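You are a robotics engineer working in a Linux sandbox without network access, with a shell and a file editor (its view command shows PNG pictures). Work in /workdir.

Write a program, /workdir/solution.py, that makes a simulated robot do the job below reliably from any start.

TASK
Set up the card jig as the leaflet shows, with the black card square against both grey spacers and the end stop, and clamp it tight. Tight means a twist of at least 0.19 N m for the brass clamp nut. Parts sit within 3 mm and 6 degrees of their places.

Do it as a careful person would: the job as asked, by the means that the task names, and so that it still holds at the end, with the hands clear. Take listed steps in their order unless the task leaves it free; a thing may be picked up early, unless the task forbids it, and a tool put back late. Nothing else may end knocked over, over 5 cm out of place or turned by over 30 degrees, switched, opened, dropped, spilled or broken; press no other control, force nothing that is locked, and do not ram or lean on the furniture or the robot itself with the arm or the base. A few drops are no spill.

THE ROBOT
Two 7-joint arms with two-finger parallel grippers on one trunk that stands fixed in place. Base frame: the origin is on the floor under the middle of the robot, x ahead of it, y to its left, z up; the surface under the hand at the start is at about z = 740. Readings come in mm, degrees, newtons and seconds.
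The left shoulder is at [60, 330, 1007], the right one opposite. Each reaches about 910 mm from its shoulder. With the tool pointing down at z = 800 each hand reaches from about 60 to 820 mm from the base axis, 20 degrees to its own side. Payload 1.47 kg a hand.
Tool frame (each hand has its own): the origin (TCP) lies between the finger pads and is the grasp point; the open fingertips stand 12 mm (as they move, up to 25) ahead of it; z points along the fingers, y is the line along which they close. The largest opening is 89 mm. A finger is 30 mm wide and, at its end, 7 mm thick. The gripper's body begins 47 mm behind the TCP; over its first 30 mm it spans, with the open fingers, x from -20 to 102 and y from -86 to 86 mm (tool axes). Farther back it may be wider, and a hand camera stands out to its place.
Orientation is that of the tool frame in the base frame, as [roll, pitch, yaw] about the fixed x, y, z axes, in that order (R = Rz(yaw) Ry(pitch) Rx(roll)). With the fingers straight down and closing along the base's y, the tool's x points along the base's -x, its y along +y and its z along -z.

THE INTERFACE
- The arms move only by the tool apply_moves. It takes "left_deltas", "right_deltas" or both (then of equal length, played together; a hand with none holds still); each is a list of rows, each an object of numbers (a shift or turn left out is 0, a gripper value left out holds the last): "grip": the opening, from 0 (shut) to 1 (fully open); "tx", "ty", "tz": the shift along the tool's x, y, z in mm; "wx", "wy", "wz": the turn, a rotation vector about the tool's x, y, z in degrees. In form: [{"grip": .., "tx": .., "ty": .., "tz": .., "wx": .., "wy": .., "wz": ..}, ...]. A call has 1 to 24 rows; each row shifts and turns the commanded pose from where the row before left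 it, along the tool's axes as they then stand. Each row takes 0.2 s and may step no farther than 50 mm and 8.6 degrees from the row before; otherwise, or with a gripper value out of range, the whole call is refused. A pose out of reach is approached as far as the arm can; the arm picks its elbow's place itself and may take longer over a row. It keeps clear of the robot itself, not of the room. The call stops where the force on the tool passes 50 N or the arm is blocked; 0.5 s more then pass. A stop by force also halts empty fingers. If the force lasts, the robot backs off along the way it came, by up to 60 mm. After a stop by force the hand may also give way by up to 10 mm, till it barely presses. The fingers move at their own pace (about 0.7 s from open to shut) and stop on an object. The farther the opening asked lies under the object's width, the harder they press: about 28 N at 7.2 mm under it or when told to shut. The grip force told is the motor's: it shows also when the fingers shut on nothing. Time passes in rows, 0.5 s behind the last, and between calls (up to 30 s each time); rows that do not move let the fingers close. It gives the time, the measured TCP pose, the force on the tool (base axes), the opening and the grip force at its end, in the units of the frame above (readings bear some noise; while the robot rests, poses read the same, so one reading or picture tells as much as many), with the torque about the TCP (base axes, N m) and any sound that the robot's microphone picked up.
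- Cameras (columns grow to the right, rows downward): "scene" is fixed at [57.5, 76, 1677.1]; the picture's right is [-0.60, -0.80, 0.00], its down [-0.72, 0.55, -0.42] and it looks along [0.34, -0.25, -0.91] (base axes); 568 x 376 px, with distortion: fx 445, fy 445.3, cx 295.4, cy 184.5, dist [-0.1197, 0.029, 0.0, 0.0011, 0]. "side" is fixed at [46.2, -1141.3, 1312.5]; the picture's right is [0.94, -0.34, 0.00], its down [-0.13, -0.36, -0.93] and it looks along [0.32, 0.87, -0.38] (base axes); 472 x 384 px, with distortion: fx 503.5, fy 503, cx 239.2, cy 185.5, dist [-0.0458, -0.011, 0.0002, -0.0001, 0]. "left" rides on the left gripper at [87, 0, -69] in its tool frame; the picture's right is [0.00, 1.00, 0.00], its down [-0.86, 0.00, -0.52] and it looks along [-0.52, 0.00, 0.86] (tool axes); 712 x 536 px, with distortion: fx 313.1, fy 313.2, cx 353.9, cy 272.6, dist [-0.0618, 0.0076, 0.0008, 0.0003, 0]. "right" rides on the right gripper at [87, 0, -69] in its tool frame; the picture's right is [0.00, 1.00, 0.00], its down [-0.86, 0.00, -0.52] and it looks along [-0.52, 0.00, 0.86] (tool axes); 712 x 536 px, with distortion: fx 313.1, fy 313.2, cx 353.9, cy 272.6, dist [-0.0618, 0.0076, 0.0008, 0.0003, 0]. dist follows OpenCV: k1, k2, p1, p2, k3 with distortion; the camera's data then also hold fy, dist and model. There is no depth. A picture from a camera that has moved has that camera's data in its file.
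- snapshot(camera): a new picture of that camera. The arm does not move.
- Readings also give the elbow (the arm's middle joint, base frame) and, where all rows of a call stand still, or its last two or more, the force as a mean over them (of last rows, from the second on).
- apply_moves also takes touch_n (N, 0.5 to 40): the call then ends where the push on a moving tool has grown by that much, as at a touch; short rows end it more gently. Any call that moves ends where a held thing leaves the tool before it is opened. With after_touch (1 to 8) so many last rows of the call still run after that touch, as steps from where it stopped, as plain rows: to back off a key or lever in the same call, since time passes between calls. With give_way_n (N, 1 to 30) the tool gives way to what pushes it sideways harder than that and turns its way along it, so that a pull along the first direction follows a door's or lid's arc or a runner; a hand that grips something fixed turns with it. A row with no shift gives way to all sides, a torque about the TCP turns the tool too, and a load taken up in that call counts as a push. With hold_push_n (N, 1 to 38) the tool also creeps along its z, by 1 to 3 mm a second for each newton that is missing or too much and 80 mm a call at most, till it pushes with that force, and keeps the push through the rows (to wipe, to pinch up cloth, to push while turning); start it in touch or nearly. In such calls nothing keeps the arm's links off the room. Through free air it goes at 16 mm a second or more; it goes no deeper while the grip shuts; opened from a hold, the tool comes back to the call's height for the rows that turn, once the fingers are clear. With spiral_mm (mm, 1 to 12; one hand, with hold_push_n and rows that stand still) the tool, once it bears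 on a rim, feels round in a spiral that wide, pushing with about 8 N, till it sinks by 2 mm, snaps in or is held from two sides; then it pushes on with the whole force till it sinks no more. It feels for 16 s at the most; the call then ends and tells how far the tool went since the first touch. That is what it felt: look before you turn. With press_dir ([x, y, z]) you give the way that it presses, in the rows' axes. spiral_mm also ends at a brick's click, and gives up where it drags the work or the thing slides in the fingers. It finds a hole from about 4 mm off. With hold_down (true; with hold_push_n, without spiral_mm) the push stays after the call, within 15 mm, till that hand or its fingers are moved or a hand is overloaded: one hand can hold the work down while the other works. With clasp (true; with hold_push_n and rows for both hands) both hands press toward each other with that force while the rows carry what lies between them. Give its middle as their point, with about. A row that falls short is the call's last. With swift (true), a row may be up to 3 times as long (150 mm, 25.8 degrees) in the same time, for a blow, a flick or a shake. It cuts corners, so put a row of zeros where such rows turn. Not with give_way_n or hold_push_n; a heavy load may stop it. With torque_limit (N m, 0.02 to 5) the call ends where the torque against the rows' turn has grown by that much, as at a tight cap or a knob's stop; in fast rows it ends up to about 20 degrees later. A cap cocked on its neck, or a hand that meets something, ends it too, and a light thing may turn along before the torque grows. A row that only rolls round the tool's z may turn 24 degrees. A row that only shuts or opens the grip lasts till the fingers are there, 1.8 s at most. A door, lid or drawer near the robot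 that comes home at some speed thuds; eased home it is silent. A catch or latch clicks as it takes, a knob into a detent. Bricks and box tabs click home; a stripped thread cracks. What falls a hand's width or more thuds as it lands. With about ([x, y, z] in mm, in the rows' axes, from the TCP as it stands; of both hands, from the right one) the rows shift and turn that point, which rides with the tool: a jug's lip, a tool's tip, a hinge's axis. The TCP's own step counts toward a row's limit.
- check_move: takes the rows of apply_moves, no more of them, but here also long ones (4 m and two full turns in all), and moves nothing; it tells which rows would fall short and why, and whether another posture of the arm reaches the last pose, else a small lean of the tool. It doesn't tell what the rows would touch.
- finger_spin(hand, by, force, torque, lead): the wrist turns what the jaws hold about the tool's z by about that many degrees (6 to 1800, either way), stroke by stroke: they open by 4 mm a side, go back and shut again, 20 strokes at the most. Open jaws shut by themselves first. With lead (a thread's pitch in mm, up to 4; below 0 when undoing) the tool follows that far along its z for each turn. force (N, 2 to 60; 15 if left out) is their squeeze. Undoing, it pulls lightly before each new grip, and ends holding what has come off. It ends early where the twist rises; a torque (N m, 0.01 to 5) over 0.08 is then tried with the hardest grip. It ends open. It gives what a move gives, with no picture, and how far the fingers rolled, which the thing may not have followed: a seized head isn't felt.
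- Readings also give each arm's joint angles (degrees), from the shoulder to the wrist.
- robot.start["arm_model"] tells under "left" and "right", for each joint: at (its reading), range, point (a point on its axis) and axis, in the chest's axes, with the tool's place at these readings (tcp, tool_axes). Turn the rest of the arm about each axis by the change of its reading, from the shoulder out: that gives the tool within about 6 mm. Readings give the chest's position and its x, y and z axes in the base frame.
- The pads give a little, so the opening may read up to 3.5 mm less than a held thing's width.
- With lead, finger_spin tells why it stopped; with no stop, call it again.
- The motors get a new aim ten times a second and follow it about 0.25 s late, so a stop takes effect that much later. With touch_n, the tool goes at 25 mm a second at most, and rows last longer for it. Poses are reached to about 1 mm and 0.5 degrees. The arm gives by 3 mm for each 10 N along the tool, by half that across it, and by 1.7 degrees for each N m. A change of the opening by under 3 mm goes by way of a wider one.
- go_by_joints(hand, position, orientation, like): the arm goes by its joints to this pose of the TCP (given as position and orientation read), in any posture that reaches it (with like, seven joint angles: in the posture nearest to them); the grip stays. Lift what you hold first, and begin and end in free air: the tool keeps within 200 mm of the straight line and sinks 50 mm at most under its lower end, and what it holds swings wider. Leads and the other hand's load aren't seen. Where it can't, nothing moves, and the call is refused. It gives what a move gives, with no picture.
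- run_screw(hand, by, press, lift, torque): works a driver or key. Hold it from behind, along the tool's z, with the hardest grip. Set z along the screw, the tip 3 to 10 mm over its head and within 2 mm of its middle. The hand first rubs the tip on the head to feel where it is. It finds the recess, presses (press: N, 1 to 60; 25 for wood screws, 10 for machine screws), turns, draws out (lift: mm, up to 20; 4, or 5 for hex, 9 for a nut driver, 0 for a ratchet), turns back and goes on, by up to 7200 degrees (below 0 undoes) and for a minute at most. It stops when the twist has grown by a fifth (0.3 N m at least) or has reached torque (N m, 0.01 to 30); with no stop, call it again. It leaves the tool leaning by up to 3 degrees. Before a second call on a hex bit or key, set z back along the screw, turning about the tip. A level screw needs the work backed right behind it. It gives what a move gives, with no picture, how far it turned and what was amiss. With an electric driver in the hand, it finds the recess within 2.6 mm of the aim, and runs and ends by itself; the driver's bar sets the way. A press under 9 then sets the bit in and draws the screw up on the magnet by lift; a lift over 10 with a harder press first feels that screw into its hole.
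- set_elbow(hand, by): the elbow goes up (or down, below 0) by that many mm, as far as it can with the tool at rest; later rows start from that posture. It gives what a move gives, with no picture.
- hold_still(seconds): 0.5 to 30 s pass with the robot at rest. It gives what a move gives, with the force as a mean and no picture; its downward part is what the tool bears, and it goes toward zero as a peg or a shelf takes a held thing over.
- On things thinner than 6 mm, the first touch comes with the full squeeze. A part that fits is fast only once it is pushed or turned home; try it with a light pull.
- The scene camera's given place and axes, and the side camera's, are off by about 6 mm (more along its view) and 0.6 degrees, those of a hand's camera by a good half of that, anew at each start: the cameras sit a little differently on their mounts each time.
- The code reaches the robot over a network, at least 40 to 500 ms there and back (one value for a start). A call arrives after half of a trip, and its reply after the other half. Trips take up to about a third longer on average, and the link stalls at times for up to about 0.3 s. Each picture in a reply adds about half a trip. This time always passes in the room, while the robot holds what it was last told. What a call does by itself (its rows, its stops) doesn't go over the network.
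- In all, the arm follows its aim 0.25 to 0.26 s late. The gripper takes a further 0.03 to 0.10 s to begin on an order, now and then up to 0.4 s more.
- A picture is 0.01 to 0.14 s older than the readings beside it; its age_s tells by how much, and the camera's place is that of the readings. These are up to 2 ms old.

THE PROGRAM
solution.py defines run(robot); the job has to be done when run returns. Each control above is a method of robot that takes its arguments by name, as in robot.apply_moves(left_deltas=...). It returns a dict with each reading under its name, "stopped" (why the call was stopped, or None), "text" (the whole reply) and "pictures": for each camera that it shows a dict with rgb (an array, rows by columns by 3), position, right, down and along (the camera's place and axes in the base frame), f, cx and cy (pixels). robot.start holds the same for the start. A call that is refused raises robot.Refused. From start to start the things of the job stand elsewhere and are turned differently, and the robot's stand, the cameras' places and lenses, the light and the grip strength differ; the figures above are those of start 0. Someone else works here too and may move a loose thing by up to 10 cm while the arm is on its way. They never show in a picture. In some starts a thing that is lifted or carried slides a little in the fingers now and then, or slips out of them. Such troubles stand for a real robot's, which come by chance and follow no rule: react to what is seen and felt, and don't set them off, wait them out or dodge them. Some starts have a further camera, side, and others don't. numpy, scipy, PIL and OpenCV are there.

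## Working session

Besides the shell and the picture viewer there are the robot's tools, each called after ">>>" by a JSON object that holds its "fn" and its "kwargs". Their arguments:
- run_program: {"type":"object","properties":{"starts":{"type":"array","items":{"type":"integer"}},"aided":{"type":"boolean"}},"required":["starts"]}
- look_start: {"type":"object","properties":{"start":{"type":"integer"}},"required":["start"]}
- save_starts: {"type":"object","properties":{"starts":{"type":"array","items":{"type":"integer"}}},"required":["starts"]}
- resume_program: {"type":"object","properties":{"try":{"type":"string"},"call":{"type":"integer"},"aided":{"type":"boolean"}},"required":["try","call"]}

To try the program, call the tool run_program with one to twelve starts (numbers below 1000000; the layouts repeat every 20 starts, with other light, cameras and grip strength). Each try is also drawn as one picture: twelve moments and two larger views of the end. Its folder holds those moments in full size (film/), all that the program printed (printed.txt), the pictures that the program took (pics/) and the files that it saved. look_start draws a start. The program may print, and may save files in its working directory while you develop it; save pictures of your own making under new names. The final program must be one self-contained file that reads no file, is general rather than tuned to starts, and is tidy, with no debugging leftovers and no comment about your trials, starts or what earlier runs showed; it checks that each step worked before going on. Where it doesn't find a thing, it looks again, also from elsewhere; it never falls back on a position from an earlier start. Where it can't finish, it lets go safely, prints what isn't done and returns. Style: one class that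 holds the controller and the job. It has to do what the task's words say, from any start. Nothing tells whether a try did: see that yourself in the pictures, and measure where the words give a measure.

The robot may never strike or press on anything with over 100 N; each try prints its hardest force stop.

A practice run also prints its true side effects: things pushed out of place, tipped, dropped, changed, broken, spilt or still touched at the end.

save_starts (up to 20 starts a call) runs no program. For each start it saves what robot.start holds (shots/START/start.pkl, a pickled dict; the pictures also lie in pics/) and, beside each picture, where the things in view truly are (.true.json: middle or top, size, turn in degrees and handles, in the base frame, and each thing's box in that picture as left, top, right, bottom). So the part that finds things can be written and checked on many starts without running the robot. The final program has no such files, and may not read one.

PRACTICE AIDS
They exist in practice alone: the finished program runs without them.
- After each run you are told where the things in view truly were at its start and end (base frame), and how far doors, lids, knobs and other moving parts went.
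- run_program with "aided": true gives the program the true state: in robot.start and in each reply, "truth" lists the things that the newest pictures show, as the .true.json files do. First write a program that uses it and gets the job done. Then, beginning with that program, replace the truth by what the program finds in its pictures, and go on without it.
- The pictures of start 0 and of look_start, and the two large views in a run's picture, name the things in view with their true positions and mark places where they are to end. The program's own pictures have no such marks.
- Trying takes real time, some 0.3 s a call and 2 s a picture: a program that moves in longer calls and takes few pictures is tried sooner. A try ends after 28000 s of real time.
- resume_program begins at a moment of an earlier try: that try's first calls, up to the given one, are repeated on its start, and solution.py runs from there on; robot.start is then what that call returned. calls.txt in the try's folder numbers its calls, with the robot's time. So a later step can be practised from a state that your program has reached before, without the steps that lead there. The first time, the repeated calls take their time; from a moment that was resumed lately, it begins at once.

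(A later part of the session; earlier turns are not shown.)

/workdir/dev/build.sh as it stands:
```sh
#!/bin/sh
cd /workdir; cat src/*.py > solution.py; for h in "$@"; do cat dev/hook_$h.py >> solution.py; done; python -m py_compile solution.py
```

```bash
cd /workdir && sed -n 420,800p src/d_job.py
```

```text
        """Look once more from just above the part, then grip it; False if that failed."""
        part, hand = hold.part, self.ready(hold.hand)
        tool = matrix @ inverse(hold.held)
        self.misses.append((hand, tool))
        if not self.travel(hand, tool @ pose((0, 0, -32)), hold.across + 2 * hold.room):
            return False
        others = self.solids(self.seated) + self.solids(self.loose, matrix)
        views = [behind(view, others) for view in views + [self.look(hand)]]
        seen, _ = fit_resting(part, matrix, views, self.floors())
        seen, support = fit_part(part, seen, views[-1:], (2, 2, 0.1, 0.1, 0.1, 2), (4, 2.5, 1.5))
        if support < 0.55:
            return False
        tool = seen @ inverse(hold.held)
        above = tool @ pose((0, 0, -16))
        if self.move(hand, above, 8, touch_n=6) and self.settle(hand, above, 0.8):
            self.move(hand, raised(tool, -5 * hold.pinch), 2, touch_n=3)
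        if apart(self.tool(hand), tool) < 4.5:
            hold.held = inverse(self.tool(hand)) @ seen
            if hold.pinch:
                self.pinch_up(hand)
            else:
                self.grip(hand, 0)
            self.load = hold
            if self.holding():
                hold.held = squeezed(part, hold.held)
                self.misses.pop()
                self.forget(part, matrix)
                self.draw_clear(seen)
                return True
            self.load = None
            self.grip(hand, hold.across + 2 * hold.room)
        self.move(hand, self.tool(hand) @ pose((0, 0, -35)), 12)
        return False

    def pinch_up(self, hand):
        """Close gently on a card, with the fingertips on the surface under it, and lift it off."""
        still = [{'tz': 0.0}] * 4
        self.send(hand, still + [{'grip': float(CARD.size[1] - 3) / FULL_OPENING}] + still, hold_push_n=3)
        self.shift(hand, (0, 0, 6), 2)

    def draw_clear(self, matrix):
        """Slide a gripped part out from under the card's overhang, so that lifting it leaves the card."""
        for card in [place for part, place in self.loose if part is CARD]:
            outline = apply(inverse(card) @ matrix, self.load.part.edges[:, :3])
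            under = outline[(np.abs(outline[:, :2]) < CARD.size[:2] / 2 + 3).all(1) & (outline[:, 2] < 3)]
            if len(under):
                depths = CARD.size[:2] / 2 + 6 - np.abs(under[:, :2]).min(0)
                axis = depths.argmin()
                away = card[:2, axis] * np.sign(under[:, axis].mean())
                self.shift(self.load.hand, (*(away * depths[axis]), 0.5), 3, touch_n=15)

    def measure_hold(self, view):
        """See how the part sits in the fingers, as it may have slid; False if it is not seen there."""
        hold = self.load
        tool = self.tool(hold.hand)
        slides = sorted(product((0, -4, 4), (0, 4, 8), (0, -12, 12)), key=lambda slide: np.abs(slide) @ (1, 1, 0.3))
        best, best_support = None, 0.35
        for x, z, pitch in slides:
            guess = pose((x, 0, z)) @ turned(hold.held, pose(pitch=pitch))
            matrix, support = fit_part(hold.part, tool @ guess, [view], (3, 0.7, 1.5, 0.3, 2.5, 0.3), axes=tool)
            if support > best_support + 0.1:
                best, best_support = matrix, support
            if best_support > 0.75:
                break
        if best is not None:
            hold.held = inverse(tool) @ best
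        return best is not None

    def carry(self, height):
        """Bring the held part to this height over its target, and look at it. Gives the view, or
        None if the part is lost or cannot get there."""
        hold = self.load
        if self.travel(hold.hand, raised(hold.target, height) @ inverse(hold.held)) and self.holding():
            view = self.look(hold.hand)
            if self.measure_hold(view):
                return view
        return None

    def line_up(self, height):
        """Bring the held part to this height over its seat, wherever the plate now is; False if that failed."""
        view = self.carry(height)
        if view and self.follow_plate(self.load.hand, view):
            view = self.holding() and self.carry(height)
        return bool(view)

    def let_go(self):
        """Open the fingers and draw them back. Gives the part's pose as it was let go."""
        hold, self.load = self.load, None
        matrix = self.tool(hold.hand) @ hold.held
        self.grip(hold.hand, hold.across + 5)
        self.move(hold.hand, self.tool(hold.hand) @ pose((0, 0, -35)), 8)
        return matrix

    def set_down(self, targets):
        """Put the held part down at the easiest of these poses, to be taken anew."""
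        hold = self.load
        for _ in range(3):
            hold.target, _ = self.best_target(hold, targets, self.obstacles())
            if self.carry(12) or not self.holding():
                break
            self.misses.append((hold.hand, hold.target @ inverse(hold.held)))
        if self.holding():
            height = (self.tool(hold.hand) @ hold.held)[2, 3] - hold.target[2, 3]
            self.shift(hold.hand, (0, 0, -height - 10), 2, touch_n=3)
        self.release()

    def release(self):
        """Let go of a part that is not at its seat, or of nothing if it has slipped out."""
        part = self.load.part
        matrix = self.let_go()
        matrix[2, 3] = max(floor_under(matrix[None, :3, 3], self.floors())[0], TABLE_TOP) + part.size[2] / 2
        self.loose.append((part, matrix))

    def give_up_hold(self):
        """Be rid of the held part safely after a failed move."""
        hold = self.load
        if self.holding():
            lie = nearest_rest(hold.part, self.tool(hold.hand) @ hold.held)
            self.set_down(self.free_places(hold.part, lie))
        else:
            print(f'The {hold.part.name} slipped out of the fingers.')
            self.release()

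    def push_clear(self, part, matrix):
        """With the shut fingers, push a part that they cannot get round to where it has more room."""
        outline = apply(matrix, part.edges[::3, :3])
        middle, floor = outline.mean(0), outline[:, 2].min()
        points, solids = hand_points(0, 0), self.obstacles(matrix)
        standing = [solid for solid in solids if solid[0][2, 3] + solid[1][2] > floor + 3]
        pushes = []
        for yaw in range(0, 360, 15):
            way = pose(yaw=yaw)[:3, 0]
            room = [clearance(outline + along * way, standing).min() for along in range(0, 26, 5)]
            ground = floor_under(middle + 25 * way + np.c_[circle(20, 8), np.zeros(8)], self.floors()).min()
            cost = 10 * (room[0] - min(room)) + max(0, 16 - room[-1]) + max(0, floor - 3 - ground)
            for hand, turn, lift in product(SIDE, range(0, 360, 90), (2, 0.6 * np.ptp(outline[:, 2]))):
                back = ((middle - outline) @ way).max() + (11 if turn % 180 else 18)
                start = downward((*(middle - back * way)[:2], floor + lift + fingertip(0)), yaw + turn)
                effort = max(self.effort(hand, pose(along * way) @ start, points, solids) for along in (0, 14, 28))
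                pushes.append((cost + effort + 0.3 * lift, hand, start, way))
        cost, hand, start, way = min(pushes, key=lambda push: push[0])
        if cost > BLOCKED:
            raise Unfinished(f'the fingers cannot get at the {part.name}')
        self.misses.append((hand, start))
        if self.travel(self.ready(hand), raised(start, 30), opening=1) and self.settle(hand, raised(start, 30), 0.8):
            self.move(hand, raised(start, -3 * (part is CARD)), 2, touch_n=2)
            self.shift(hand, 28 * way, 2, touch_n=6)
            self.shift(hand, (0, 0, 30) - 3 * way, 4)
        self.forget(part, matrix)
        self.loose.append((part, pose(25 * way) @ matrix))

    def rearrange(self, part, matrix, views):
        """Turn a part that lies on its side, or move one that cannot go to its seat from where it lies."""
        lie, hold = nearest_rest(part, matrix), None
        if lie is not part.rests[0]:
            targets = [target for tipped in tippings(part, lie) for target in self.free_places(part, tipped, matrix)]
            hold = self.plan(part, matrix, targets, 'righting')
        if not hold:
            targets = self.free_places(part, lie, matrix)
            hold = self.plan(part, matrix, targets, 'moving')
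        if not hold:
            self.push_clear(part, matrix)
        elif self.take(hold, matrix, views):
            self.set_down(targets)

    # ------------------------------------------------------------------ the steps

    def push_on_pins(self, step):
        """Lower the held part on to its pins; False if it did not go on."""
        hold = self.load
        hand = hold.hand
        for _ in range(3):
            if not self.line_up(step.rise + 10):
                return False
            goal = hold.target @ inverse(hold.held)
            if clearance(apply(goal, hand_points(hold.across, hold.across)), self.obstacles()).min() < -2:
                return False
            above = raised(goal, step.rise + 2.5)
            if self.move(hand, above, 3, touch_n=10) and self.settle(hand, above, 0.4):
                self.shift(hand, (0, 0, goal[2, 3] - self.tool(hand)[2, 3] - 3), 1.5, touch_n=9)
            for feeling in ({}, {'spiral_mm': 4}):
                if self.holding() and self.tool(hand)[2, 3] - goal[2, 3] > step.home:
                    down = -self.tool(hand)[2, :3]
                    self.send(hand, [{'tz': 0.0}] * 3, hold_push_n=12, press_dir=down.tolist(), **feeling)
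            if self.holding() and self.tool(hand)[2, 3] - goal[2, 3] < step.home:
                return True
        return False

    def lay_card(self, step):
        """Lower the held card on to the riser, a little short of the spacers and the end stop."""
        hold = self.load
        if not self.line_up(12):
            return False
        goal = hold.target @ inverse(hold.held)
        if self.move(hold.hand, raised(goal, 3), 3, touch_n=5) and self.settle(hold.hand, raised(goal, 3), 0.4):
            self.shift(hold.hand, (0, 0, -12), 1, touch_n=2.5)
        return self.holding() and self.tool(hold.hand)[2, 3] - goal[2, 3] < 1

    def slide_card(self, card, spot, strokes, press=3):
        """Press the shut fingertips on a spot of the card and slide it by strokes of x, y and yaw.
        Where the card is held up, the fingertips slip on over it."""
        hand = self.ready(self.nearer_hand(spot))
        heights = apply(card, CARD.edges[:, :3])[:, 2]
        points, solids = hand_points(0, 0), self.obstacles(card)
        touches = [downward((*spot[:2], heights.max() + fingertip(0)), yaw) for yaw in range(0, 360, 30)]
        touch = min(touches, key=lambda tool: self.effort(hand, tool, points, solids))
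        if self.travel(hand, raised(touch, 14), opening=1):
            self.shift(hand, (0, 0, -20 - np.ptp(heights)), 2, touch_n=2)
            for x, y, yaw in strokes:
                self.move(hand, pose((x, y, 0)) @ turned(self.tool(hand), pose(yaw=yaw)), 1, hold_push_n=press)
            self.shift(hand, (0, 0, 25), 4)

    def slide_card_home(self, card):
        """Slide a card that has come down askew on the riser to where it would have been laid;
        False if too little of it is over the riser for that."""
        seat = self.plate @ STEPS[CARD_STEP].seat
        spot = apply(seat, np.clip(apply(inverse(seat), card[:3, 3]), (-20, -14, 0), (20, 10, 0)))
        on_card = apply(inverse(card), spot) * (1, 1, 0)
        turn = wrap(2 * step_of(inverse(card) @ seat)[5]) / 2
        if (np.abs(on_card[:2]) > CARD.size[:2] / 2 - 4).any() or abs(turn) > 50:
            return False
        home = pose((*seat[:2, 3] + np.array(CARD_DROP[:2]) - (2, 0), 0), turn) @ pose(-card[:3, 3] * (1, 1, 0))
        self.slide_card(card, spot, [(*(apply(home, spot) - spot)[:2], turn)])
        self.forget(CARD, card)
        self.loose.append((CARD, seat))
        return True

    def is_seated(self, step, matrix):
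        """Whether a pose is that of the step's part on its pins, or of the card on the riser."""
        error = inverse(self.plate @ step.seat) @ matrix
        turn = 0 if step.part.is_round else abs(step_of(error)[5])
        turn = min(turn, 180 - turn) if step.part.symmetric else turn
        if step.part is CARD:
            return norm(error[:2, 3]) < 12 and abs(error[2, 3]) < 1.5 and tilt(matrix) < 2.5 and turn < 8
        return norm(error[:2, 3]) < 2.5 and -2 < error[2, 3] < step.home and tilt(matrix) < 5 and turn < 4

    def place(self, step):
        """Get the step's part to its seat, whatever happens to it on the way."""
        part = step.part
        turns = range(0, 360, 15) if part.is_round else (0, 180) if part.symmetric else (0,)
        seats = [pose(CARD_DROP if part is CARD else (0, 0, 0)) @ step.seat @ pose(yaw=turn) for turn in turns]
        for _ in range(12):
            matrix, views = self.locate(part)
            if self.is_seated(step, matrix):
                self.forget(part, matrix)
                return matrix
            if part is CARD and self.slide_card_home(matrix):
                continue
            upright = nearest_rest(part, matrix) is part.rests[0]
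            hold = self.plan(part, matrix, [self.plate @ seat for seat in seats], 'seating') if upright else None
            if not hold:
                self.rearrange(part, matrix, views)
            elif self.take(hold, matrix, views):
                if not (self.lay_card if part is CARD else self.push_on_pins)(step):
                    self.give_up_hold()
                    continue
                matrix = self.let_go()
                matrix[2, 3] = matrix[2, 3] if part is NUT else step.seat[2, 3]
                view = behind(self.look(hold.hand), self.solids(self.seated))
                self.follow_plate(hold.hand, behind(view, placed(matrix, part.solids)))
                matrix, support = fit_part(part, matrix, [view], (1.5, 1.5, 1.5, 0.5, 0.5, 2))
                if support > 0.55 and self.is_seated(step, matrix):
                    return matrix
                self.loose.append((part, matrix))
        raise Unfinished(f'the {part.name} could not be put in its place')

    def measure_gaps(self):
        """Look at the card on the riser. Gives its gaps to the spacers and the end stop."""
        hand = self.ready(self.nearer_hand(np.zeros(3)))
        for turn in (25, 60, 100):
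            view = self.look_at(hand, self.plate[:3, 3], 160, turn)
            self.follow_plate(hand, view)
            view = behind(view, self.solids(self.seated[CARD_STEP + 1:]))
            for i, (part, matrix) in enumerate(self.seated[1:CARD_STEP + 1], 1):
                matrix, support = fit_part(part, matrix, [view], (3, 3, 0.2, 0.1, 0.1, 3), (10, 6, 3, 1.5))
                if part is CARD and support < 0.8:
                    shifts = [pose((x, y, 0)) for x in (0, -6, -12) for y in (0, -5, -10, -15, -20)]
                    matrix, support = max((fit_resting(part, shift @ matrix, [view], self.floors())
                                           for shift in shifts), key=lambda fit: fit[1])
                if support > 0.55:
                    self.seated[i] = part, matrix
                    if part is CARD:
                        return card_gaps(matrix, self.seated)
        raise Unfinished('the card is no longer seen on the riser')

    def square_card(self):
        """Slide the card up to the spacers, along them to the end stop, and against the spacers
        again, till it is seen to touch all three. An edge that lies on one of them is drawn off first."""
        for press in (3, 4, 6, 8):
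            gaps = self.measure_gaps()
            if CARD_OVERLAP < min(gaps) and max(gaps) < CARD_GAP:
                return
            card, seat = self.seated[CARD_STEP][1], self.plate @ STEPS[CARD_STEP].seat
            x, y, _ = seat[:3, 3] - card[:3, 3]
            strokes = [(0, y + 3, 0), (x + 3, 1.5, 0), (0, 3, 0)]
            if min(gaps) < CARD_OVERLAP:
                strokes = [(x - 4, y - 5, 0), (0, 8, 0), (7, 1.5, 0), (0, 3, 0)]
            spot = np.maximum(card[:3, 3], seat[:3, 3] - 7) + (0, 1, 0)
            self.slide_card(card, spot, strokes, press)
            self.seated[CARD_STEP] = CARD, seat
        self.check_card()

    def check_card(self):
        gaps = self.measure_gaps()
        if min(gaps) < CARD_OVERLAP or max(gaps) > 2 * CARD_GAP:
            raise Unfinished('the card is not square against the spacers and the end stop')

    def tighten(self):
        """Run the nut down its stud and tighten it."""
        seat = self.plate @ STEPS[-1].seat
        hand = self.ready(self.nearer_hand(seat[:3, 3]))
        yaw = self.bearing(hand, seat[:3, 3]) + SIDE[hand] * 180 + 75
        height = self.seated[-1][1][2, 3]
        for _ in range(3):
            tool = downward((*seat[:2, 3], height - 2 + fingertip(NUT.size[0])), yaw)
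            tight = False
            if self.travel(hand, raised(tool, 22), NUT.size[0] + 12) and self.settle(hand, raised(tool, 22), 0.5):
                self.move(hand, tool, 3, touch_n=5)
                self.settle(hand, tool, 0.5)
                for _ in range(6):
                    self.state = self.robot.finger_spin(hand=hand, by=1800, lead=1.0, torque=NUT_TORQUE)
                    if self.state['stopped']:
                        tight = 'torque asked for' in self.state['stopped']
                        break
                self.grip(hand, NUT.size[0] + 14)
                self.shift(hand, (0, 0, 35), 8)
            view = self.look(hand)
            self.follow_plate(hand, view)
            seat = self.plate @ STEPS[-1].seat
            fits = [fit_part(NUT, raised(seat, rise), [view], (0.6, 0.6, 3, 0.1, 0.1, 0.1)) for rise in (0, 3, 6)]
            nut, support = max(fits, key=lambda fit: fit[1])
            height = nut[2, 3] if support > 0.5 else seat[2, 3] + 1
            self.seated[-1] = NUT, raised(seat, height - seat[2, 3])
            if tight and support > 0.5 and height < seat[2, 3] + 2:
                return
        raise Unfinished('the nut is not tight')

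    def run(self):
        try:
            self.find_plate()
            self.ready('right')
            for step in STEPS:
                matrix = self.place(step)
                self.seated.append((step.part, matrix if step.part in (CARD, NUT) else self.plate @ step.seat))
                print(f'The {step.part.name} is in its place.')
                if step.part in (CARD, NUT):
                    self.square_card()
            self.tighten()
            self.check_card()
            print('The card is square and clamped tight.')
        except (Unfinished, self.robot.Refused) as problem:
            if self.load:
                self.give_up_hold()
            left = [step.part.name for step in STEPS[len(self.seated):]] + ['clamping']
            print(f'Not finished: {problem}. Still to do: {", ".join(left)}.')
        if self.active:
            self.park(self.active)


def run(robot):
    CardJig(robot).run()
```

```bash
cd /workdir && cat src/a_geometry.py
```

```text
"""Set up the card jig: riser, two spacers, end stop, card, toe clamp and brass nut.

Lengths are in mm and angles in degrees. Poses are 4 x 4 matrices. Unless said otherwise they are
in the bench frame: the origin is the middle of the plate's top as it is first seen, x runs toward
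the end stop, y toward the spacers and z up. Each arm measures that frame, and its camera's mount,
for itself.
"""
from contextlib import suppress
from functools import cache
from itertools import product
from types import SimpleNamespace

import cv2
import numpy as np
from numpy.linalg import inv as inverse, norm
from scipy.ndimage import gaussian_filter
from scipy.optimize import least_squares, minimize
from scipy.spatial.transform import Rotation


# ---------------------------------------------------------------------------------- poses

def pose(at=(0, 0, 0), yaw=0.0, pitch=0.0, roll=0.0):
    matrix = np.eye(4)
    if yaw or pitch or roll:
        matrix[:3, :3] = Rotation.from_euler('xyz', [roll, pitch, yaw], degrees=True).as_matrix()
    matrix[:3, 3] = at
    return matrix


def nudge(step):
    """The pose that shifts by step[:3] and turns by the rotation vector step[3:]."""
    matrix = np.eye(4)
    matrix[:3, :3] = cv2.Rodrigues(np.radians(np.asarray(step[3:6], float)))[0]
    matrix[:3, 3] = step[:3]
    return matrix


def step_of(matrix):
    """The inverse of nudge."""
    return np.r_[matrix[:3, 3], Rotation.from_matrix(matrix[:3, :3]).as_rotvec(degrees=True)]


def apply(matrix, points):
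    return np.asarray(points, float) @ matrix[:3, :3].T + matrix[:3, 3]


def raised(matrix, height):
    return pose((0, 0, height)) @ matrix


def downward(at, yaw=0.0, lean=0.0):
    """A tool pose with the fingers down. At yaw 0 the camera is on the robot's side, and a
    positive lean lifts the camera."""
    return pose(at, yaw) @ pose(pitch=180 + lean)


def heading(tool):
    """The yaw of a tool pose, as downward takes it."""
    return np.degrees(np.arctan2(-tool[0, 1], tool[1, 1]))


def tilt(matrix):
    """The angle between a pose's z axis and the vertical."""
    return np.degrees(np.arccos(min(1.0, abs(matrix[2, 2]))))


def wrap(angle):
    return (angle + 180.0) % 360.0 - 180.0


def turned(matrix, turn):
    """The pose turned about its own origin, by a turn given in the outer frame."""
    return pose(matrix[:3, 3]) @ turn @ pose(-matrix[:3, 3]) @ matrix


def apart(one, other):
    """How far two poses differ, a degree counting as a millimetre."""
    return norm(step_of(inverse(one) @ other))


def between(start, goal, pace, turn=None):
    """Poses on the straight way to the goal, pace mm or 8 degrees apart at most. turn is the way
    round about the vertical, if not the shortest."""
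    if turn is None:
        turn = wrap(heading(goal) - heading(start))
    shift = goal[:3, 3] - start[:3, 3]
    swing = step_of(inverse(start) @ pose(yaw=-turn) @ goal) * (0, 0, 0, 1, 1, 1)
    count = int(max(norm(shift) / pace, (abs(turn) + norm(swing)) / 8.0)) + 1
    return [pose(share * shift) @ turned(start @ nudge(share * swing), pose(yaw=share * turn))
            for share in np.arange(1, count + 1) / count]


# ---------------------------------------------------------------------------------- shapes

def block(low, high, is_round=False):
    """A solid between two corners: a box, or an upright cylinder."""
    low, high = np.array(low, float), np.array(high, float)
    return pose((low + high) / 2), (high - low) / 2, is_round


def placed(matrix, solids):
    return [(matrix @ frame, half, is_round) for frame, half, is_round in solids]


def clearance(points, solids):
    """The distance from each point to the nearest solid; negative inside one."""
    frames, halves, is_round = (np.array(column) for column in zip(*solids))
    local = frames[:, :3, :3].transpose(0, 2, 1) @ (points.T - frames[:, :3, 3:])
    out = np.abs(local) - halves[:, :, None]
    out[is_round, 0] = np.hypot(local[is_round, 0], local[is_round, 1]) - halves[is_round, :1]
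    out[is_round, 1] = -np.inf
    return (np.sqrt((np.maximum(out, 0) ** 2).sum(1)) + np.minimum(out.max(1), 0)).min(0)


def floor_under(points, solids):
    """The height of the highest of the level solids over or under each point."""
    height = np.full(len(points), -np.inf)
    for frame, half, _ in solids:
        over = (np.abs((points[:, :2] - frame[:2, 3]) @ frame[:2, :2]) < half[:2]).all(1)
        height[over] = np.maximum(height[over], frame[2, 3] + half[2])
    return height


def hidden(points, eye, solids):
    """Which points one of the solids hides from the eye."""
    behind = np.zeros(len(points), bool)
    for frame, half, is_round in solids:
        start = (eye - frame[:3, 3]) @ frame[:3, :3]
        way = (points - eye) @ frame[:3, :3] + 1e-9
        first, second = (-half - start) / way, (half - start) / way
        enter, leave = np.minimum(first, second).max(1), np.maximum(first, second).min(1)
        if is_round:
            pace = (way[:, :2] ** 2).sum(1)
            nearest = -way[:, :2] @ start[:2] / pace
            chord = np.sqrt(np.maximum(nearest ** 2 + (half[0] ** 2 - start[:2] @ start[:2]) / pace, 0))
            enter, leave = np.maximum(enter, nearest - chord), np.minimum(leave, nearest + chord)
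        behind |= (enter < leave) & (enter < 1) & (leave > 0)
    return behind


def edge(start, end, one, other, graze=0.17, margin=1.5):
    """Samples of an edge, as rows of: point, direction, the normals of its two faces, and graze.
    The edge shows where the sight line meets one of the faces at more than that sine; with no
    graze it shows only as part of the outline."""
    start, end = np.array(start, float), np.array(end, float)
    length = norm(end - start)
    if length < 2 * margin + 1:
        spots = [0.5]
    else:
        spots = np.linspace(margin, length - margin, max(2, int(length / 2.5))) / length
    return [np.r_[start + s * (end - start), (end - start) / length, one, other, graze] for s in spots]


def circle(radius, sides, x=0.0, y=0.0):
    angles = np.arange(sides) * 2 * np.pi / sides
    return np.c_[x + radius * np.cos(angles), y + radius * np.sin(angles)]


def rectangle(length, width):
    return np.array([(-1, -1), (1, -1), (1, 1), (-1, 1)]) * (length / 2, width / 2)


def prism(outline, bottom, top, graze=0.17, margin=1.5):
    """The edges of an upright prism over an anticlockwise outline."""
    outline = np.array(outline, float)
    sides = np.roll(outline, -1, axis=0) - outline
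    normals = np.c_[sides[:, 1], -sides[:, 0], 0 * sides[:, 0]] / norm(sides, axis=1)[:, None]
    rows = []
    for i, (corner, side) in enumerate(zip(outline, sides)):
        for z, up in ((top, 1), (bottom, -1)):
            rows += edge((*corner, z), (*(corner + side), z), (0, 0, up), normals[i], graze, margin)
        rows += edge((*corner, bottom), (*corner, top), normals[i - 1], normals[i], graze * (len(outline) < 12))
    return np.array(rows)


def bores(places, radius, bottom, top):
    """The edges at both ends of upright holes along the x axis."""
    rows = []
    for x, (z, up) in product(places, ((top, 1), (bottom, -1))):
        ring = circle(radius, 16, x)
        for start, end in zip(ring, np.roll(ring, -1, axis=0)):
            rows += edge((*start, z), (*end, z), (0, 0, up), (0, 0, up), 0.45)
    return np.array(rows).reshape(-1, 13)


def on_side(edges):
    """The edges of a prism, turned so that its outline stands in the x-z plane."""
    turn = pose(roll=90)[:3, :3]
    return np.c_[(edges[:, :12].reshape(-1, 3) @ turn.T).reshape(-1, 12), edges[:, 12]]


class Part(SimpleNamespace):
    __eq__, __hash__ = object.__eq__, object.__hash__


def make_part(name, size, colour, edges, holes, bore, depths, rests, is_round=False, solids=None):
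    """A loose part. Its frame is in its middle, with x along it and z along its holes. depths says
    how far below its top the fingertips may hold it, the best first. rests lists the ways it can
    lie on a level surface, the right way up first, each as the height of its middle, its pitch and
    its roll. Its body is what the pads take hold of."""
    half = np.array(size, float) / 2
    whole = block(-half, half, is_round)
    frame, extent, _ = body = solids[0] if solids and not is_round else whole
    underside = frame[2, 3] - extent[2]
    return Part(
        name=name, size=2 * half, colour=colour, holes=holes, depths=depths, is_round=is_round,
        rests=[pose((0, 0, z), 0, pitch, roll) for z, pitch, roll in rests], symmetric=solids is None,
        solids=solids or [whole], body=body, underside=underside,
        edges=np.vstack([edges, bores(holes, bore, underside, half[2])]))


RISER = make_part('riser block', (72, 48, 12), 'blue', prism(rectangle(71.8, 47.8), -5.4, 6),
                  holes=(-20, 20), bore=3.45, depths=(8, 6), rests=[(6, 0, 0), (24, 0, 90)])
SPACER = make_part('grey spacer', (29, 29, 16), 'grey', prism(circle(14.45, 36), -6.8, 7.6),
                   holes=(0,), bore=4.05, depths=(10, 7), rests=[(8, 0, 0), (14.5, 0, 90)], is_round=True)
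STOP = make_part('end stop', (48, 18, 20), 'white', prism(rectangle(47.8, 17.8), -9.5, 10),
                 holes=(-14, 14), bore=3.45, depths=(10, 6.3), rests=[(10, 0, 0), (9, 0, 90), (24, 90, 0)])
CARD = make_part('black card', (85.8, 54, 0.8), 'black', prism(rectangle(85.6, 53.9), -0.4, 0.4, 0, 4),
                 holes=(), bore=0, depths=(3.5, 2.5, 5.5), rests=[(0.4, 0, 0)])
CLAMP = make_part('toe clamp', (68.6, 22, 21), 'yellow',
                  on_side(prism([(-34.3, 2.5), (26.3, 2.5), (26.3, -10.5), (34.3, -10.5), (34.3, 10.5),
                                 (-34.3, 10.5)], -10.9, 10.9)),
                  holes=(-3.4, 20.6), bore=3.45, depths=(10, 8, 6),
                  rests=[(5, -12, 0), (11, 0, 90), (11, 0, -90), (10.5, 0, 180)],
                  solids=[block((-34.3, -11, 2.5), (34.3, 11, 10.5)), block((26.3, -11, -10.5), (34.3, 11, 10.5))])
NUT = make_part('brass nut', (24, 24, 14), 'brass',
                np.vstack([prism(circle(12.1, 36), -1.6, 7), prism(circle(7.1, 18), -7, -1.9)]),
                holes=(0,), bore=3.2, depths=(9, 7), rests=[(7, 0, 0), (12, 0, 90), (7, 0, 180)], is_round=True,
                solids=[block((-12, -12, -1.8), (12, 12, 7), True), block((-7, -7, -7), (7, 7, -1.8), True)])


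# ---------------------------------------------------------------------------------- the jig

PLATE_SIZE = (135.0, 165.0)
BOARD_TOP, TABLE_TOP = -12.0, -20.0
PLATE_HEIGHT = 760.0        # about how high the plate's top is above the floor
PINS = ((17.5, 7.5, 8), (-22.5, 7.5, 8), (25.5, 49.3, 12), (-30.5, 49.3, 12), (49.7, 21.5, 14),
        (49.7, -6.5, 14), (-2.5, -42.5, 34), (-2.5, -66.5, 23))     # x, y, height
PIN_SOLIDS = [block((x - 3, y - 3, 0), (x + 3, y + 3, height), True) for x, y, height in PINS]
PLATE = block((-67.5, -82.5, -60), (67.5, 82.5, 0))
BOARD = block((-107.5, -199, -60), (92.5, 191, BOARD_TOP))
SURFACES = [BOARD,
            block((-122, -210, -60), (600, 900, TABLE_TOP)),        # the table
            block((-107.5, 206, -60), (92.5, 646, BOARD_TOP))]      # the neighbouring board
POSTS = [block((39, -131, -60), (56, -121, 1)), block((39, -165, -60), (56, -155, 1)),     # for the clamp
         block((6, 129, -60), (15, 161, 0)), block((66, 129, -60), (75, 161, 0))]          # for the card
CARD_REST = block((26, 129, -60), (55, 161, 0))                     # a card whose middle is here lies on both posts
NEIGHBOURS = [block((20, 224, -60), (44, 248, 21), True),           # the other kit's two fittings,
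              block((20, 284, -60), (44, 308, 33), True),
              block((-35, 343, -60), (65, 540, -4)),                # its stand,
              block((-33, 445, -60), (53, 531, 67), True),
              block((-92, 215, -60), (-58, 640, 11)),               # its row of parts
              block((215, 340, -60), (600, 900, 110))]              # and the engraver
FIXTURES = SURFACES + POSTS + NEIGHBOURS
UNSEEN = block((-122, -210, -60), (600, 900, 10))                   # where loose parts may lie
CROWDED = [block((-45, -85, -60), (65, 70, 38)),                    # the jig's pins, and the other kit's parts
           block((-107.5, 215, -60), (92.5, 646, 36))]


def make_step(part, at, yaw, pin_top, home=2.5):
    """A step of the leaflet, with the part's seat on the plate. rise is how far above its seat the
    part meets the top of its pins, and home how far above its seat it may be let go."""
    return SimpleNamespace(part=part, seat=pose(at, yaw), rise=pin_top - at[2] - part.underside, home=home)


STEPS = [make_step(RISER, (-2.5, 7.5, 6), 0, 8),
         make_step(SPACER, (25.5, 49.3, 8), 0, 12),
         make_step(SPACER, (-30.5, 49.3, 8), 0, 12),
         make_step(STOP, (49.7, 7.5, 10), 90, 14),
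         make_step(CARD, (-2.0, 8.0, 12.4), 0, 20),
         make_step(CLAMP, (-2.5, -45.9, 10.5), -90, 34),
         make_step(NUT, (-2.5, -42.5, 28), 0, 34, home=9)]
CARD_STEP = 4


def card_gaps(card, seated):
    """The gaps from the card to each spacer and to the end stop."""
    gaps = []
    for part, matrix in seated:
        x, y, _ = np.abs(apply(inverse(card), matrix[:3, 3]))
        if part is SPACER:
            gaps.append(y - (CARD.size[1] + SPACER.size[1]) / 2)
        elif part is STOP:
            gaps.append(x - (CARD.size[0] + STOP.size[1]) / 2)
    return gaps


# ---------------------------------------------------------------------------------- the robot

SIDE = {'left': 1, 'right': -1}
FULL_OPENING = 89.0
RIGHTING_TURN = 80.0        # as far as the hand can tip a part; it drops the rest of the way by itself
CAMERA_MOUNT = pose((86.8, 0, -69.6), 90, 0, -31.15)


def fingertip(opening):
    """How far the fingertips stand ahead of the tool's origin; they swing forward as they shut."""
    return -30.0 + np.sqrt(55.0 ** 2 - (opening / 2 - 8.9) ** 2)


def hand_solids(opening):
    """The fingers and the gripper's body as the hand camera sees them, in the tool frame."""
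    half, tip = opening / 2, fingertip(opening)
    solids = [block((-40, -90, -80), (22, 90, -43))]
    for inner, outer, end in ((half - 1, half + 10, tip + 1.5), (half - 1, half + 45, tip - 36)):
        solids += [block((-17, inner, -60), (17, outer, end)), block((-17, -outer, -60), (17, -inner, end))]
    return solids


@cache
def hand_points(narrow, wide):
    """Points on the fingers, as they move between two openings, and on the hand above them."""
    points = []
    for opening in (narrow, wide):
        half, tip = opening / 2, fingertip(opening)
        points += product(np.linspace(-15, 15, 7), (half + 1, half + 4.5, half + 8.3), tip - np.array([0, 7, 14, 25]))
        points += product((-15, 0, 15), (half + 15,), (tip - 40,))
        points += product((-20, 20), (half + 42,), (-47, -77))
    points += product((50, 104), (0, 25), (-47, -95))
    points += [(x, y, z) for x, y in circle(48, 8) for z in (-100, -170, -250)]
    points = np.array(points, float)
    return np.vstack([points, points * (1, -1, 1)])


def inside(part, matrix, solids, depth=0):
    """Whether the middle of the part's body lies in one of the solids, by more than this depth."""
    return clearance((matrix @ part.body[0])[None, :3, 3], solids)[0] < -depth


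def same_place(part, one, other):
    """Whether two poses are too near each other to be those of two such parts."""
    return norm(one[:3, 3] - other[:3, 3]) < 22 or inside(part, one, placed(other, part.solids))


def nearest_rest(part, matrix):
    """Which of the part's ways to lie comes nearest to the pose."""
    return max(part.rests, key=lambda rest: rest[2, :3] @ matrix[2, :3])


def pinches(card):
    """The ways to pinch up a card that lies flat on a surface. Level fingertips would ride over its
    edges, so they lean and take it with their lower corners."""
    for turn, lean, aside in product((0, 180), (-15, 15), (0, -8, 8)) if tilt(card) < 2.5 else ():
        corner = (-15 * np.sign(lean), 0, fingertip(CARD.size[1]))
        tool = pose(yaw=turn) @ downward((aside, 0, 0), 0, lean) @ inverse(pose(corner))
        yield SimpleNamespace(held=inverse(tool), across=CARD.size[1], cost=30 + 0.5 * abs(aside), pinch=True)


def holds(part, matrix, purpose):
    """The ways to hold a part as it lies. Each has its pose in the tool frame, its width between the
    pads, and what speaks against that hold. For 'seating' the pads stay near the part's middle; for
    'moving' its very end will do. For 'righting' the fingers close along the axis that the part has
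    to turn about, and lean far enough to one side to allow that turn."""
    body, half, _ = part.body
    stand = np.eye(4)
    stand[:3, :3] = np.round(nearest_rest(part, matrix)[:3, :3])
    length, width, height = 2 * np.abs(stand[:3, :3]) @ half
    depths, turns = part.depths, range(0, 360, 15 if part.is_round else 90)
    if stand[2, 2] < 1:
        depths, turns = min(height / 2 + 5, height - 3, 19) - np.array([0, 2.5]), range(0, 360, 90)
    leans = (0, -8, 8, -16, 16)
    if purpose == 'righting':
        turns, leans = (90, 270) if stand[0, 0] else (0, 180), (-12, -16, RIGHTING_TURN - 12, RIGHTING_TURN - 16)
    for turn, (rank, depth), lean in product(turns, enumerate(depths), leans):
        across, along = (width, length) if turn % 180 == 0 else (length, width)
        reach = 12 if part.is_round else along / 2 + 3
        if purpose != 'moving' and part is not CARD:
            reach = 10.5
        for aside in np.linspace(-reach, reach, 2 * int(reach / 4.5) + 3):
            shift, leaning = pose((aside, 0, 0)), downward((0, 0, 0), 0, lean)
            tool = pose(yaw=turn) @ (leaning @ shift if purpose == 'righting' else shift @ leaning)
            tool = tool @ pose((0, 0, depth - height / 2 - fingertip(across)))
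            cost = (4 * rank + (0.1 if purpose == 'righting' else 0.7) * abs(lean) + 0.5 * abs(aside)
                    + 0.15 * (across - min(across, along)) + 2 * max(0, across - 78))
            yield SimpleNamespace(held=inverse(tool) @ stand @ inverse(body), across=across, cost=cost, pinch=False)
    if part is CARD:
        yield from pinches(matrix)


def squeezed(part, held):
    """A part's pose in the tool frame, once the pads have centred it and turned it flat between them."""
    if not part.is_round or abs(held[1, 2]) > 0.7:
        axis = held[:3, np.abs(held[1, :3]).argmax()]
        swing = np.cross(axis * np.sign(axis[1]), (0, 1, 0))
    else:
        swing = np.cross(held[:3, 2], held[:3, 2] * (1, 0, 1))
    held = turned(held, nudge(np.r_[0, 0, 0, np.degrees(swing)]))
    return pose((0, -(held @ part.body[0])[1, 3], 0)) @ held


def tippings(part, lie):
    """The poses, just touching a surface, from which a part that lay on its side falls the right way."""
    turn = step_of(lie) * (0, 0, 0, 1, 1, 1)
    for sense in (-1, 1) if part.symmetric or lie[2, 2] < -0.5 else (-1,):
        tipped = nudge(turn * (1 + sense * RIGHTING_TURN / norm(turn)))
        yield raised(tipped, -apply(tipped, part.edges[:, :3])[:, 2].min())
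```

```bash
cd /workdir && cat dev/hook_drop.py dev/hook_log.py dev/l.sh; ls runs | tail -30; df -h /workdir | tail -1
```

```text
# ---- dev: let each part go once, at a random moment of its carry
_rng = np.random.default_rng()
_DROP = {'left': {}, 'which': (STOP, CARD, CLAMP, NUT), 'count': {5: 2, 6: 2}}
_send = CardJig.send
def _send2(self, hand, rows, **options):
    by = [f.function for f in _ins.stack()[1:9]]
    key = len(self.seated)
    if self.load and 'carry' in by and 'set_down' not in by and (_DROP['which'] is None or self.load.part in _DROP['which']):
        left = _DROP['left'].setdefault(key, int(_rng.integers(3, 17)))
        if left is not None and left < len(rows):
            _DROP['count'][key] = _DROP['count'].get(key, 1) - 1
            _DROP['left'][key] = int(_rng.integers(3, 17)) if _DROP['count'][key] else None
            rows = [dict(r) for r in rows[:left + 3]]
            rows[left]['grip'] = min(1.0, (self.load.across + 12) / FULL_OPENING)
            _send(self, hand, rows, **options)
            _say('DROPPED', self.load.part, self.tool(hand) @ self.load.held)
            _send(self, hand, [{'grip': 0.0}])
            return False
        if left is not None: _DROP['left'][key] = left - len(rows)
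    return _send(self, hand, rows, **options)
CardJig.send = _send2


# ---- dev logging
import pickle as _pk, inspect as _ins, time as _time
np.set_printoptions(suppress=True, precision=1, linewidth=220)
_LOG = []; _J = []
_OUT = open('log.txt', 'w'); _print = print; _LAST = ['']
def print(*a):
    _print(*a, file=_OUT, flush=True)
    if not str(a[0]).startswith(('[', '  ')) and 'is in its place' not in str(a[0]): _print(*a)
_PN = {'end stop': STOP, 'toe clamp': CLAMP, 'brass clamp nut': NUT, 'riser block': RISER, 'metal card': CARD, 'grey spacer': SPACER}
def _f(x):
    if isinstance(x, Part): return x.name
    if isinstance(x, np.ndarray) and x.shape == (4, 4):
        return str(np.r_[x[:3, 3], Rotation.from_matrix(x[:3, :3]).as_euler('xyz', degrees=True)])
    if isinstance(x, SimpleNamespace):
        if hasattr(x, 'image'): return 'view'
        if hasattr(x, 'seat'): return 'step ' + x.part.name
        return '{' + ' '.join(f'{k}={_f(v)}' for k, v in vars(x).items()) + '}'
    if isinstance(x, (float, np.floating)): return f'{x:.2f}'
    if isinstance(x, (list, tuple)):
        return '(' + ', '.join(_f(v) for v in x[:8]) + (f'..{len(x)}' if len(x) > 8 else '') + ')'
    return str(x)
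def _say(*a):
    j = _J[0]
    print(f"[{j.state['time_s']:.0f} c{j.robot.n}]", *[_f(x) for x in a])
class _Spy:
    def __init__(s, r): s._r = r; s.n = 0; s.start = r.start; s.Refused = r.Refused; s.truth = r.start.get('truth')
    def __getattr__(s, k):
        f = getattr(s._r, k)
        def g(**kw):
            r = f(**kw); s.n += 1
            if k == 'snapshot': s.truth = r.get('truth'); s.pic = r['pictures'][kw['camera']]
            else:
                if k == 'go_by_joints': print('      call', s.n, k, kw['hand'], _J[0].state[kw['hand'] + '_joint angles'], '->', r[kw['hand'] + '_joint angles'])
                extra = {a: (b[:70] if isinstance(b, str) else b) for a, b in r.items() if not a.startswith(("stopped in", 'left', 'right', 'chest', 'truth', 'text', 'time', 'pictures')) and b}
                extra.update({a: b for a, b in r.items() if 'short' in a})
                if extra:
                    h = _J[0].active or 'right'
                    print(f'      call {s.n} {k}', [f.function for f in _ins.stack()[2:5]], extra, 'F', r[h + '_contact_force'], 'w', r[h + '_width'])
            return r
        return g
_look = CardJig.look
def _look2(self, hand):
    v = _look(self, hand)
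    _LOG.append(dict(hand=hand, call=self.robot.n, by=[f.function for f in _ins.stack()[1:5]], pic=self.robot.pic, truth=self.robot.truth, tool=self.tool(hand), jig=self.bench[hand].copy(),
                     mount=self.mount[hand].copy(), w=self.opening(hand), cal=hand in self.white, nseated=len(self.seated),
                     plate=self.plate.copy(), load=(self.load.part.name, self.load.held.copy()) if self.load else None))
    return v
CardJig.look = _look2
def _wrap(name, args=slice(0, 0), pre=False, post=None):
    f = getattr(CardJig, name)
    def g(self, *a, **k):
        if pre: _say('>', name, *a[args])
        r = f(self, *a, **k)
        _say('<', name, *(() if pre else a[args]), '->', r, *(post(self, *a) if post else ()))
        return r
    setattr(CardJig, name, g)
_wrap('plan', slice(1, 4, 2)); _wrap('inspect', slice(0, 2)); _wrap('take', post=lambda s, h, *a: ('held', h.held, 'w', s.opening(h.hand)))
_wrap('measure_hold', post=lambda s, v: (s.load.held, 'pic', len(_LOG) - 1)); _wrap('let_go'); _wrap('push_on_pins', post=lambda s, st: (s.tool(s.load.hand) @ s.load.held,))
_wrap('lay_card', post=lambda s, st: (s.tool(s.load.hand) @ s.load.held,)); _wrap('rearrange', slice(0, 2), True); _wrap('give_up_hold', pre=True)
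_wrap('scan', post=lambda s, *a: ('pic', len(_LOG) - 1, [(p.name[-6:], m[:3, 3]) for p, m in s.loose]))
_wrap('is_seated', slice(0, 2)); _wrap('tighten', post=lambda s: (s.seated[-1],))
_travel = CardJig.travel
def _travel2(self, hand, goal, opening=None):
    r = _travel(self, hand, goal, opening)
    if not r: _say('!! travel failed', hand, goal, 'at', self.tool(hand), self.state[hand + '_joint angles'], 'stretch', self.stretch(hand, goal), 'wrist', self.wrist_turn(hand, goal))
    return r
CardJig.travel = _travel2
_fit = fit_part
def fit_part(part, guess, views, *a, **k):
    m, s = _fit(part, guess, views, *a, **k)
    fr = _ins.currentframe().f_back; by = fr.f_code.co_name
    if by.startswith('<'): by = fr.f_back.f_code.co_name
    if by in ('take', 'place', 'measure_gaps', 'measure_hold', 'tighten', 'confirm'): _say('   fit', by, part, m, s, 'moved', step_of(inverse(guess) @ m), 'pic', len(_LOG) - 1)
    return m, s
_gaps = card_gaps
def card_gaps(*a):
    r = _gaps(*a); _say('   gaps', r); return r
_cal = fit_plate
def fit_plate(*a, **k):
    r = _cal(*a, **k); _say('   calibrate' if k else '   plate', r if k else r[1:]); return r
_leaf = find_leaflet
def find_leaflet(*a):
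    r = _leaf(*a); _say('   leaflet', r[0][0]); return r
def _summary(job):
    return f'SUMMARY seated {len(job.seated)} plate {_f(job.plate)}'
def run(robot):
    job = CardJig(_Spy(robot)); _J.append(job); t0 = _time.time()
    try: job.run()
    finally:
        _say('end; real', _time.time() - t0, 'cpu', _time.process_time(), 'pictures', len(_LOG))
        print(_summary(job))
        _pk.dump(dict(log=_LOG, jig=job.bench, mount=job.mount, leaflet=job.leaflet), open('log.pkl', 'wb'))
_wrap('slide_card', slice(0, 4), True); _wrap('push_clear', slice(0, 2), True)
#!/bin/sh
grep -v "< scan\|fit measure_hold\|is_seated.*False\|   plate \|changed by as mu\|< let_go" /workdir/runs/$1/log.txt | sed 's/  */ /g' | cut -c1-${2:-210}
019_start67
019_start68
019_start70
019_start77
019_start78
019_start79
020_start80
020_start81
020_start82
020_start83
020_start84
020_start85
020_start90
020_start97
020_start98
020_start99
021_start4
022_start97
023_start104
023_start106
023_start107
023_start108
023_start109
023_start111
023_start112
023_start113
023_start114
023_start115
023_start116
023_start117
/dev/vda        252G  9.0G   73G  12% /
```

```bash
cd /workdir && sh dev/build.sh log drop && echo built
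```

```text
built
```

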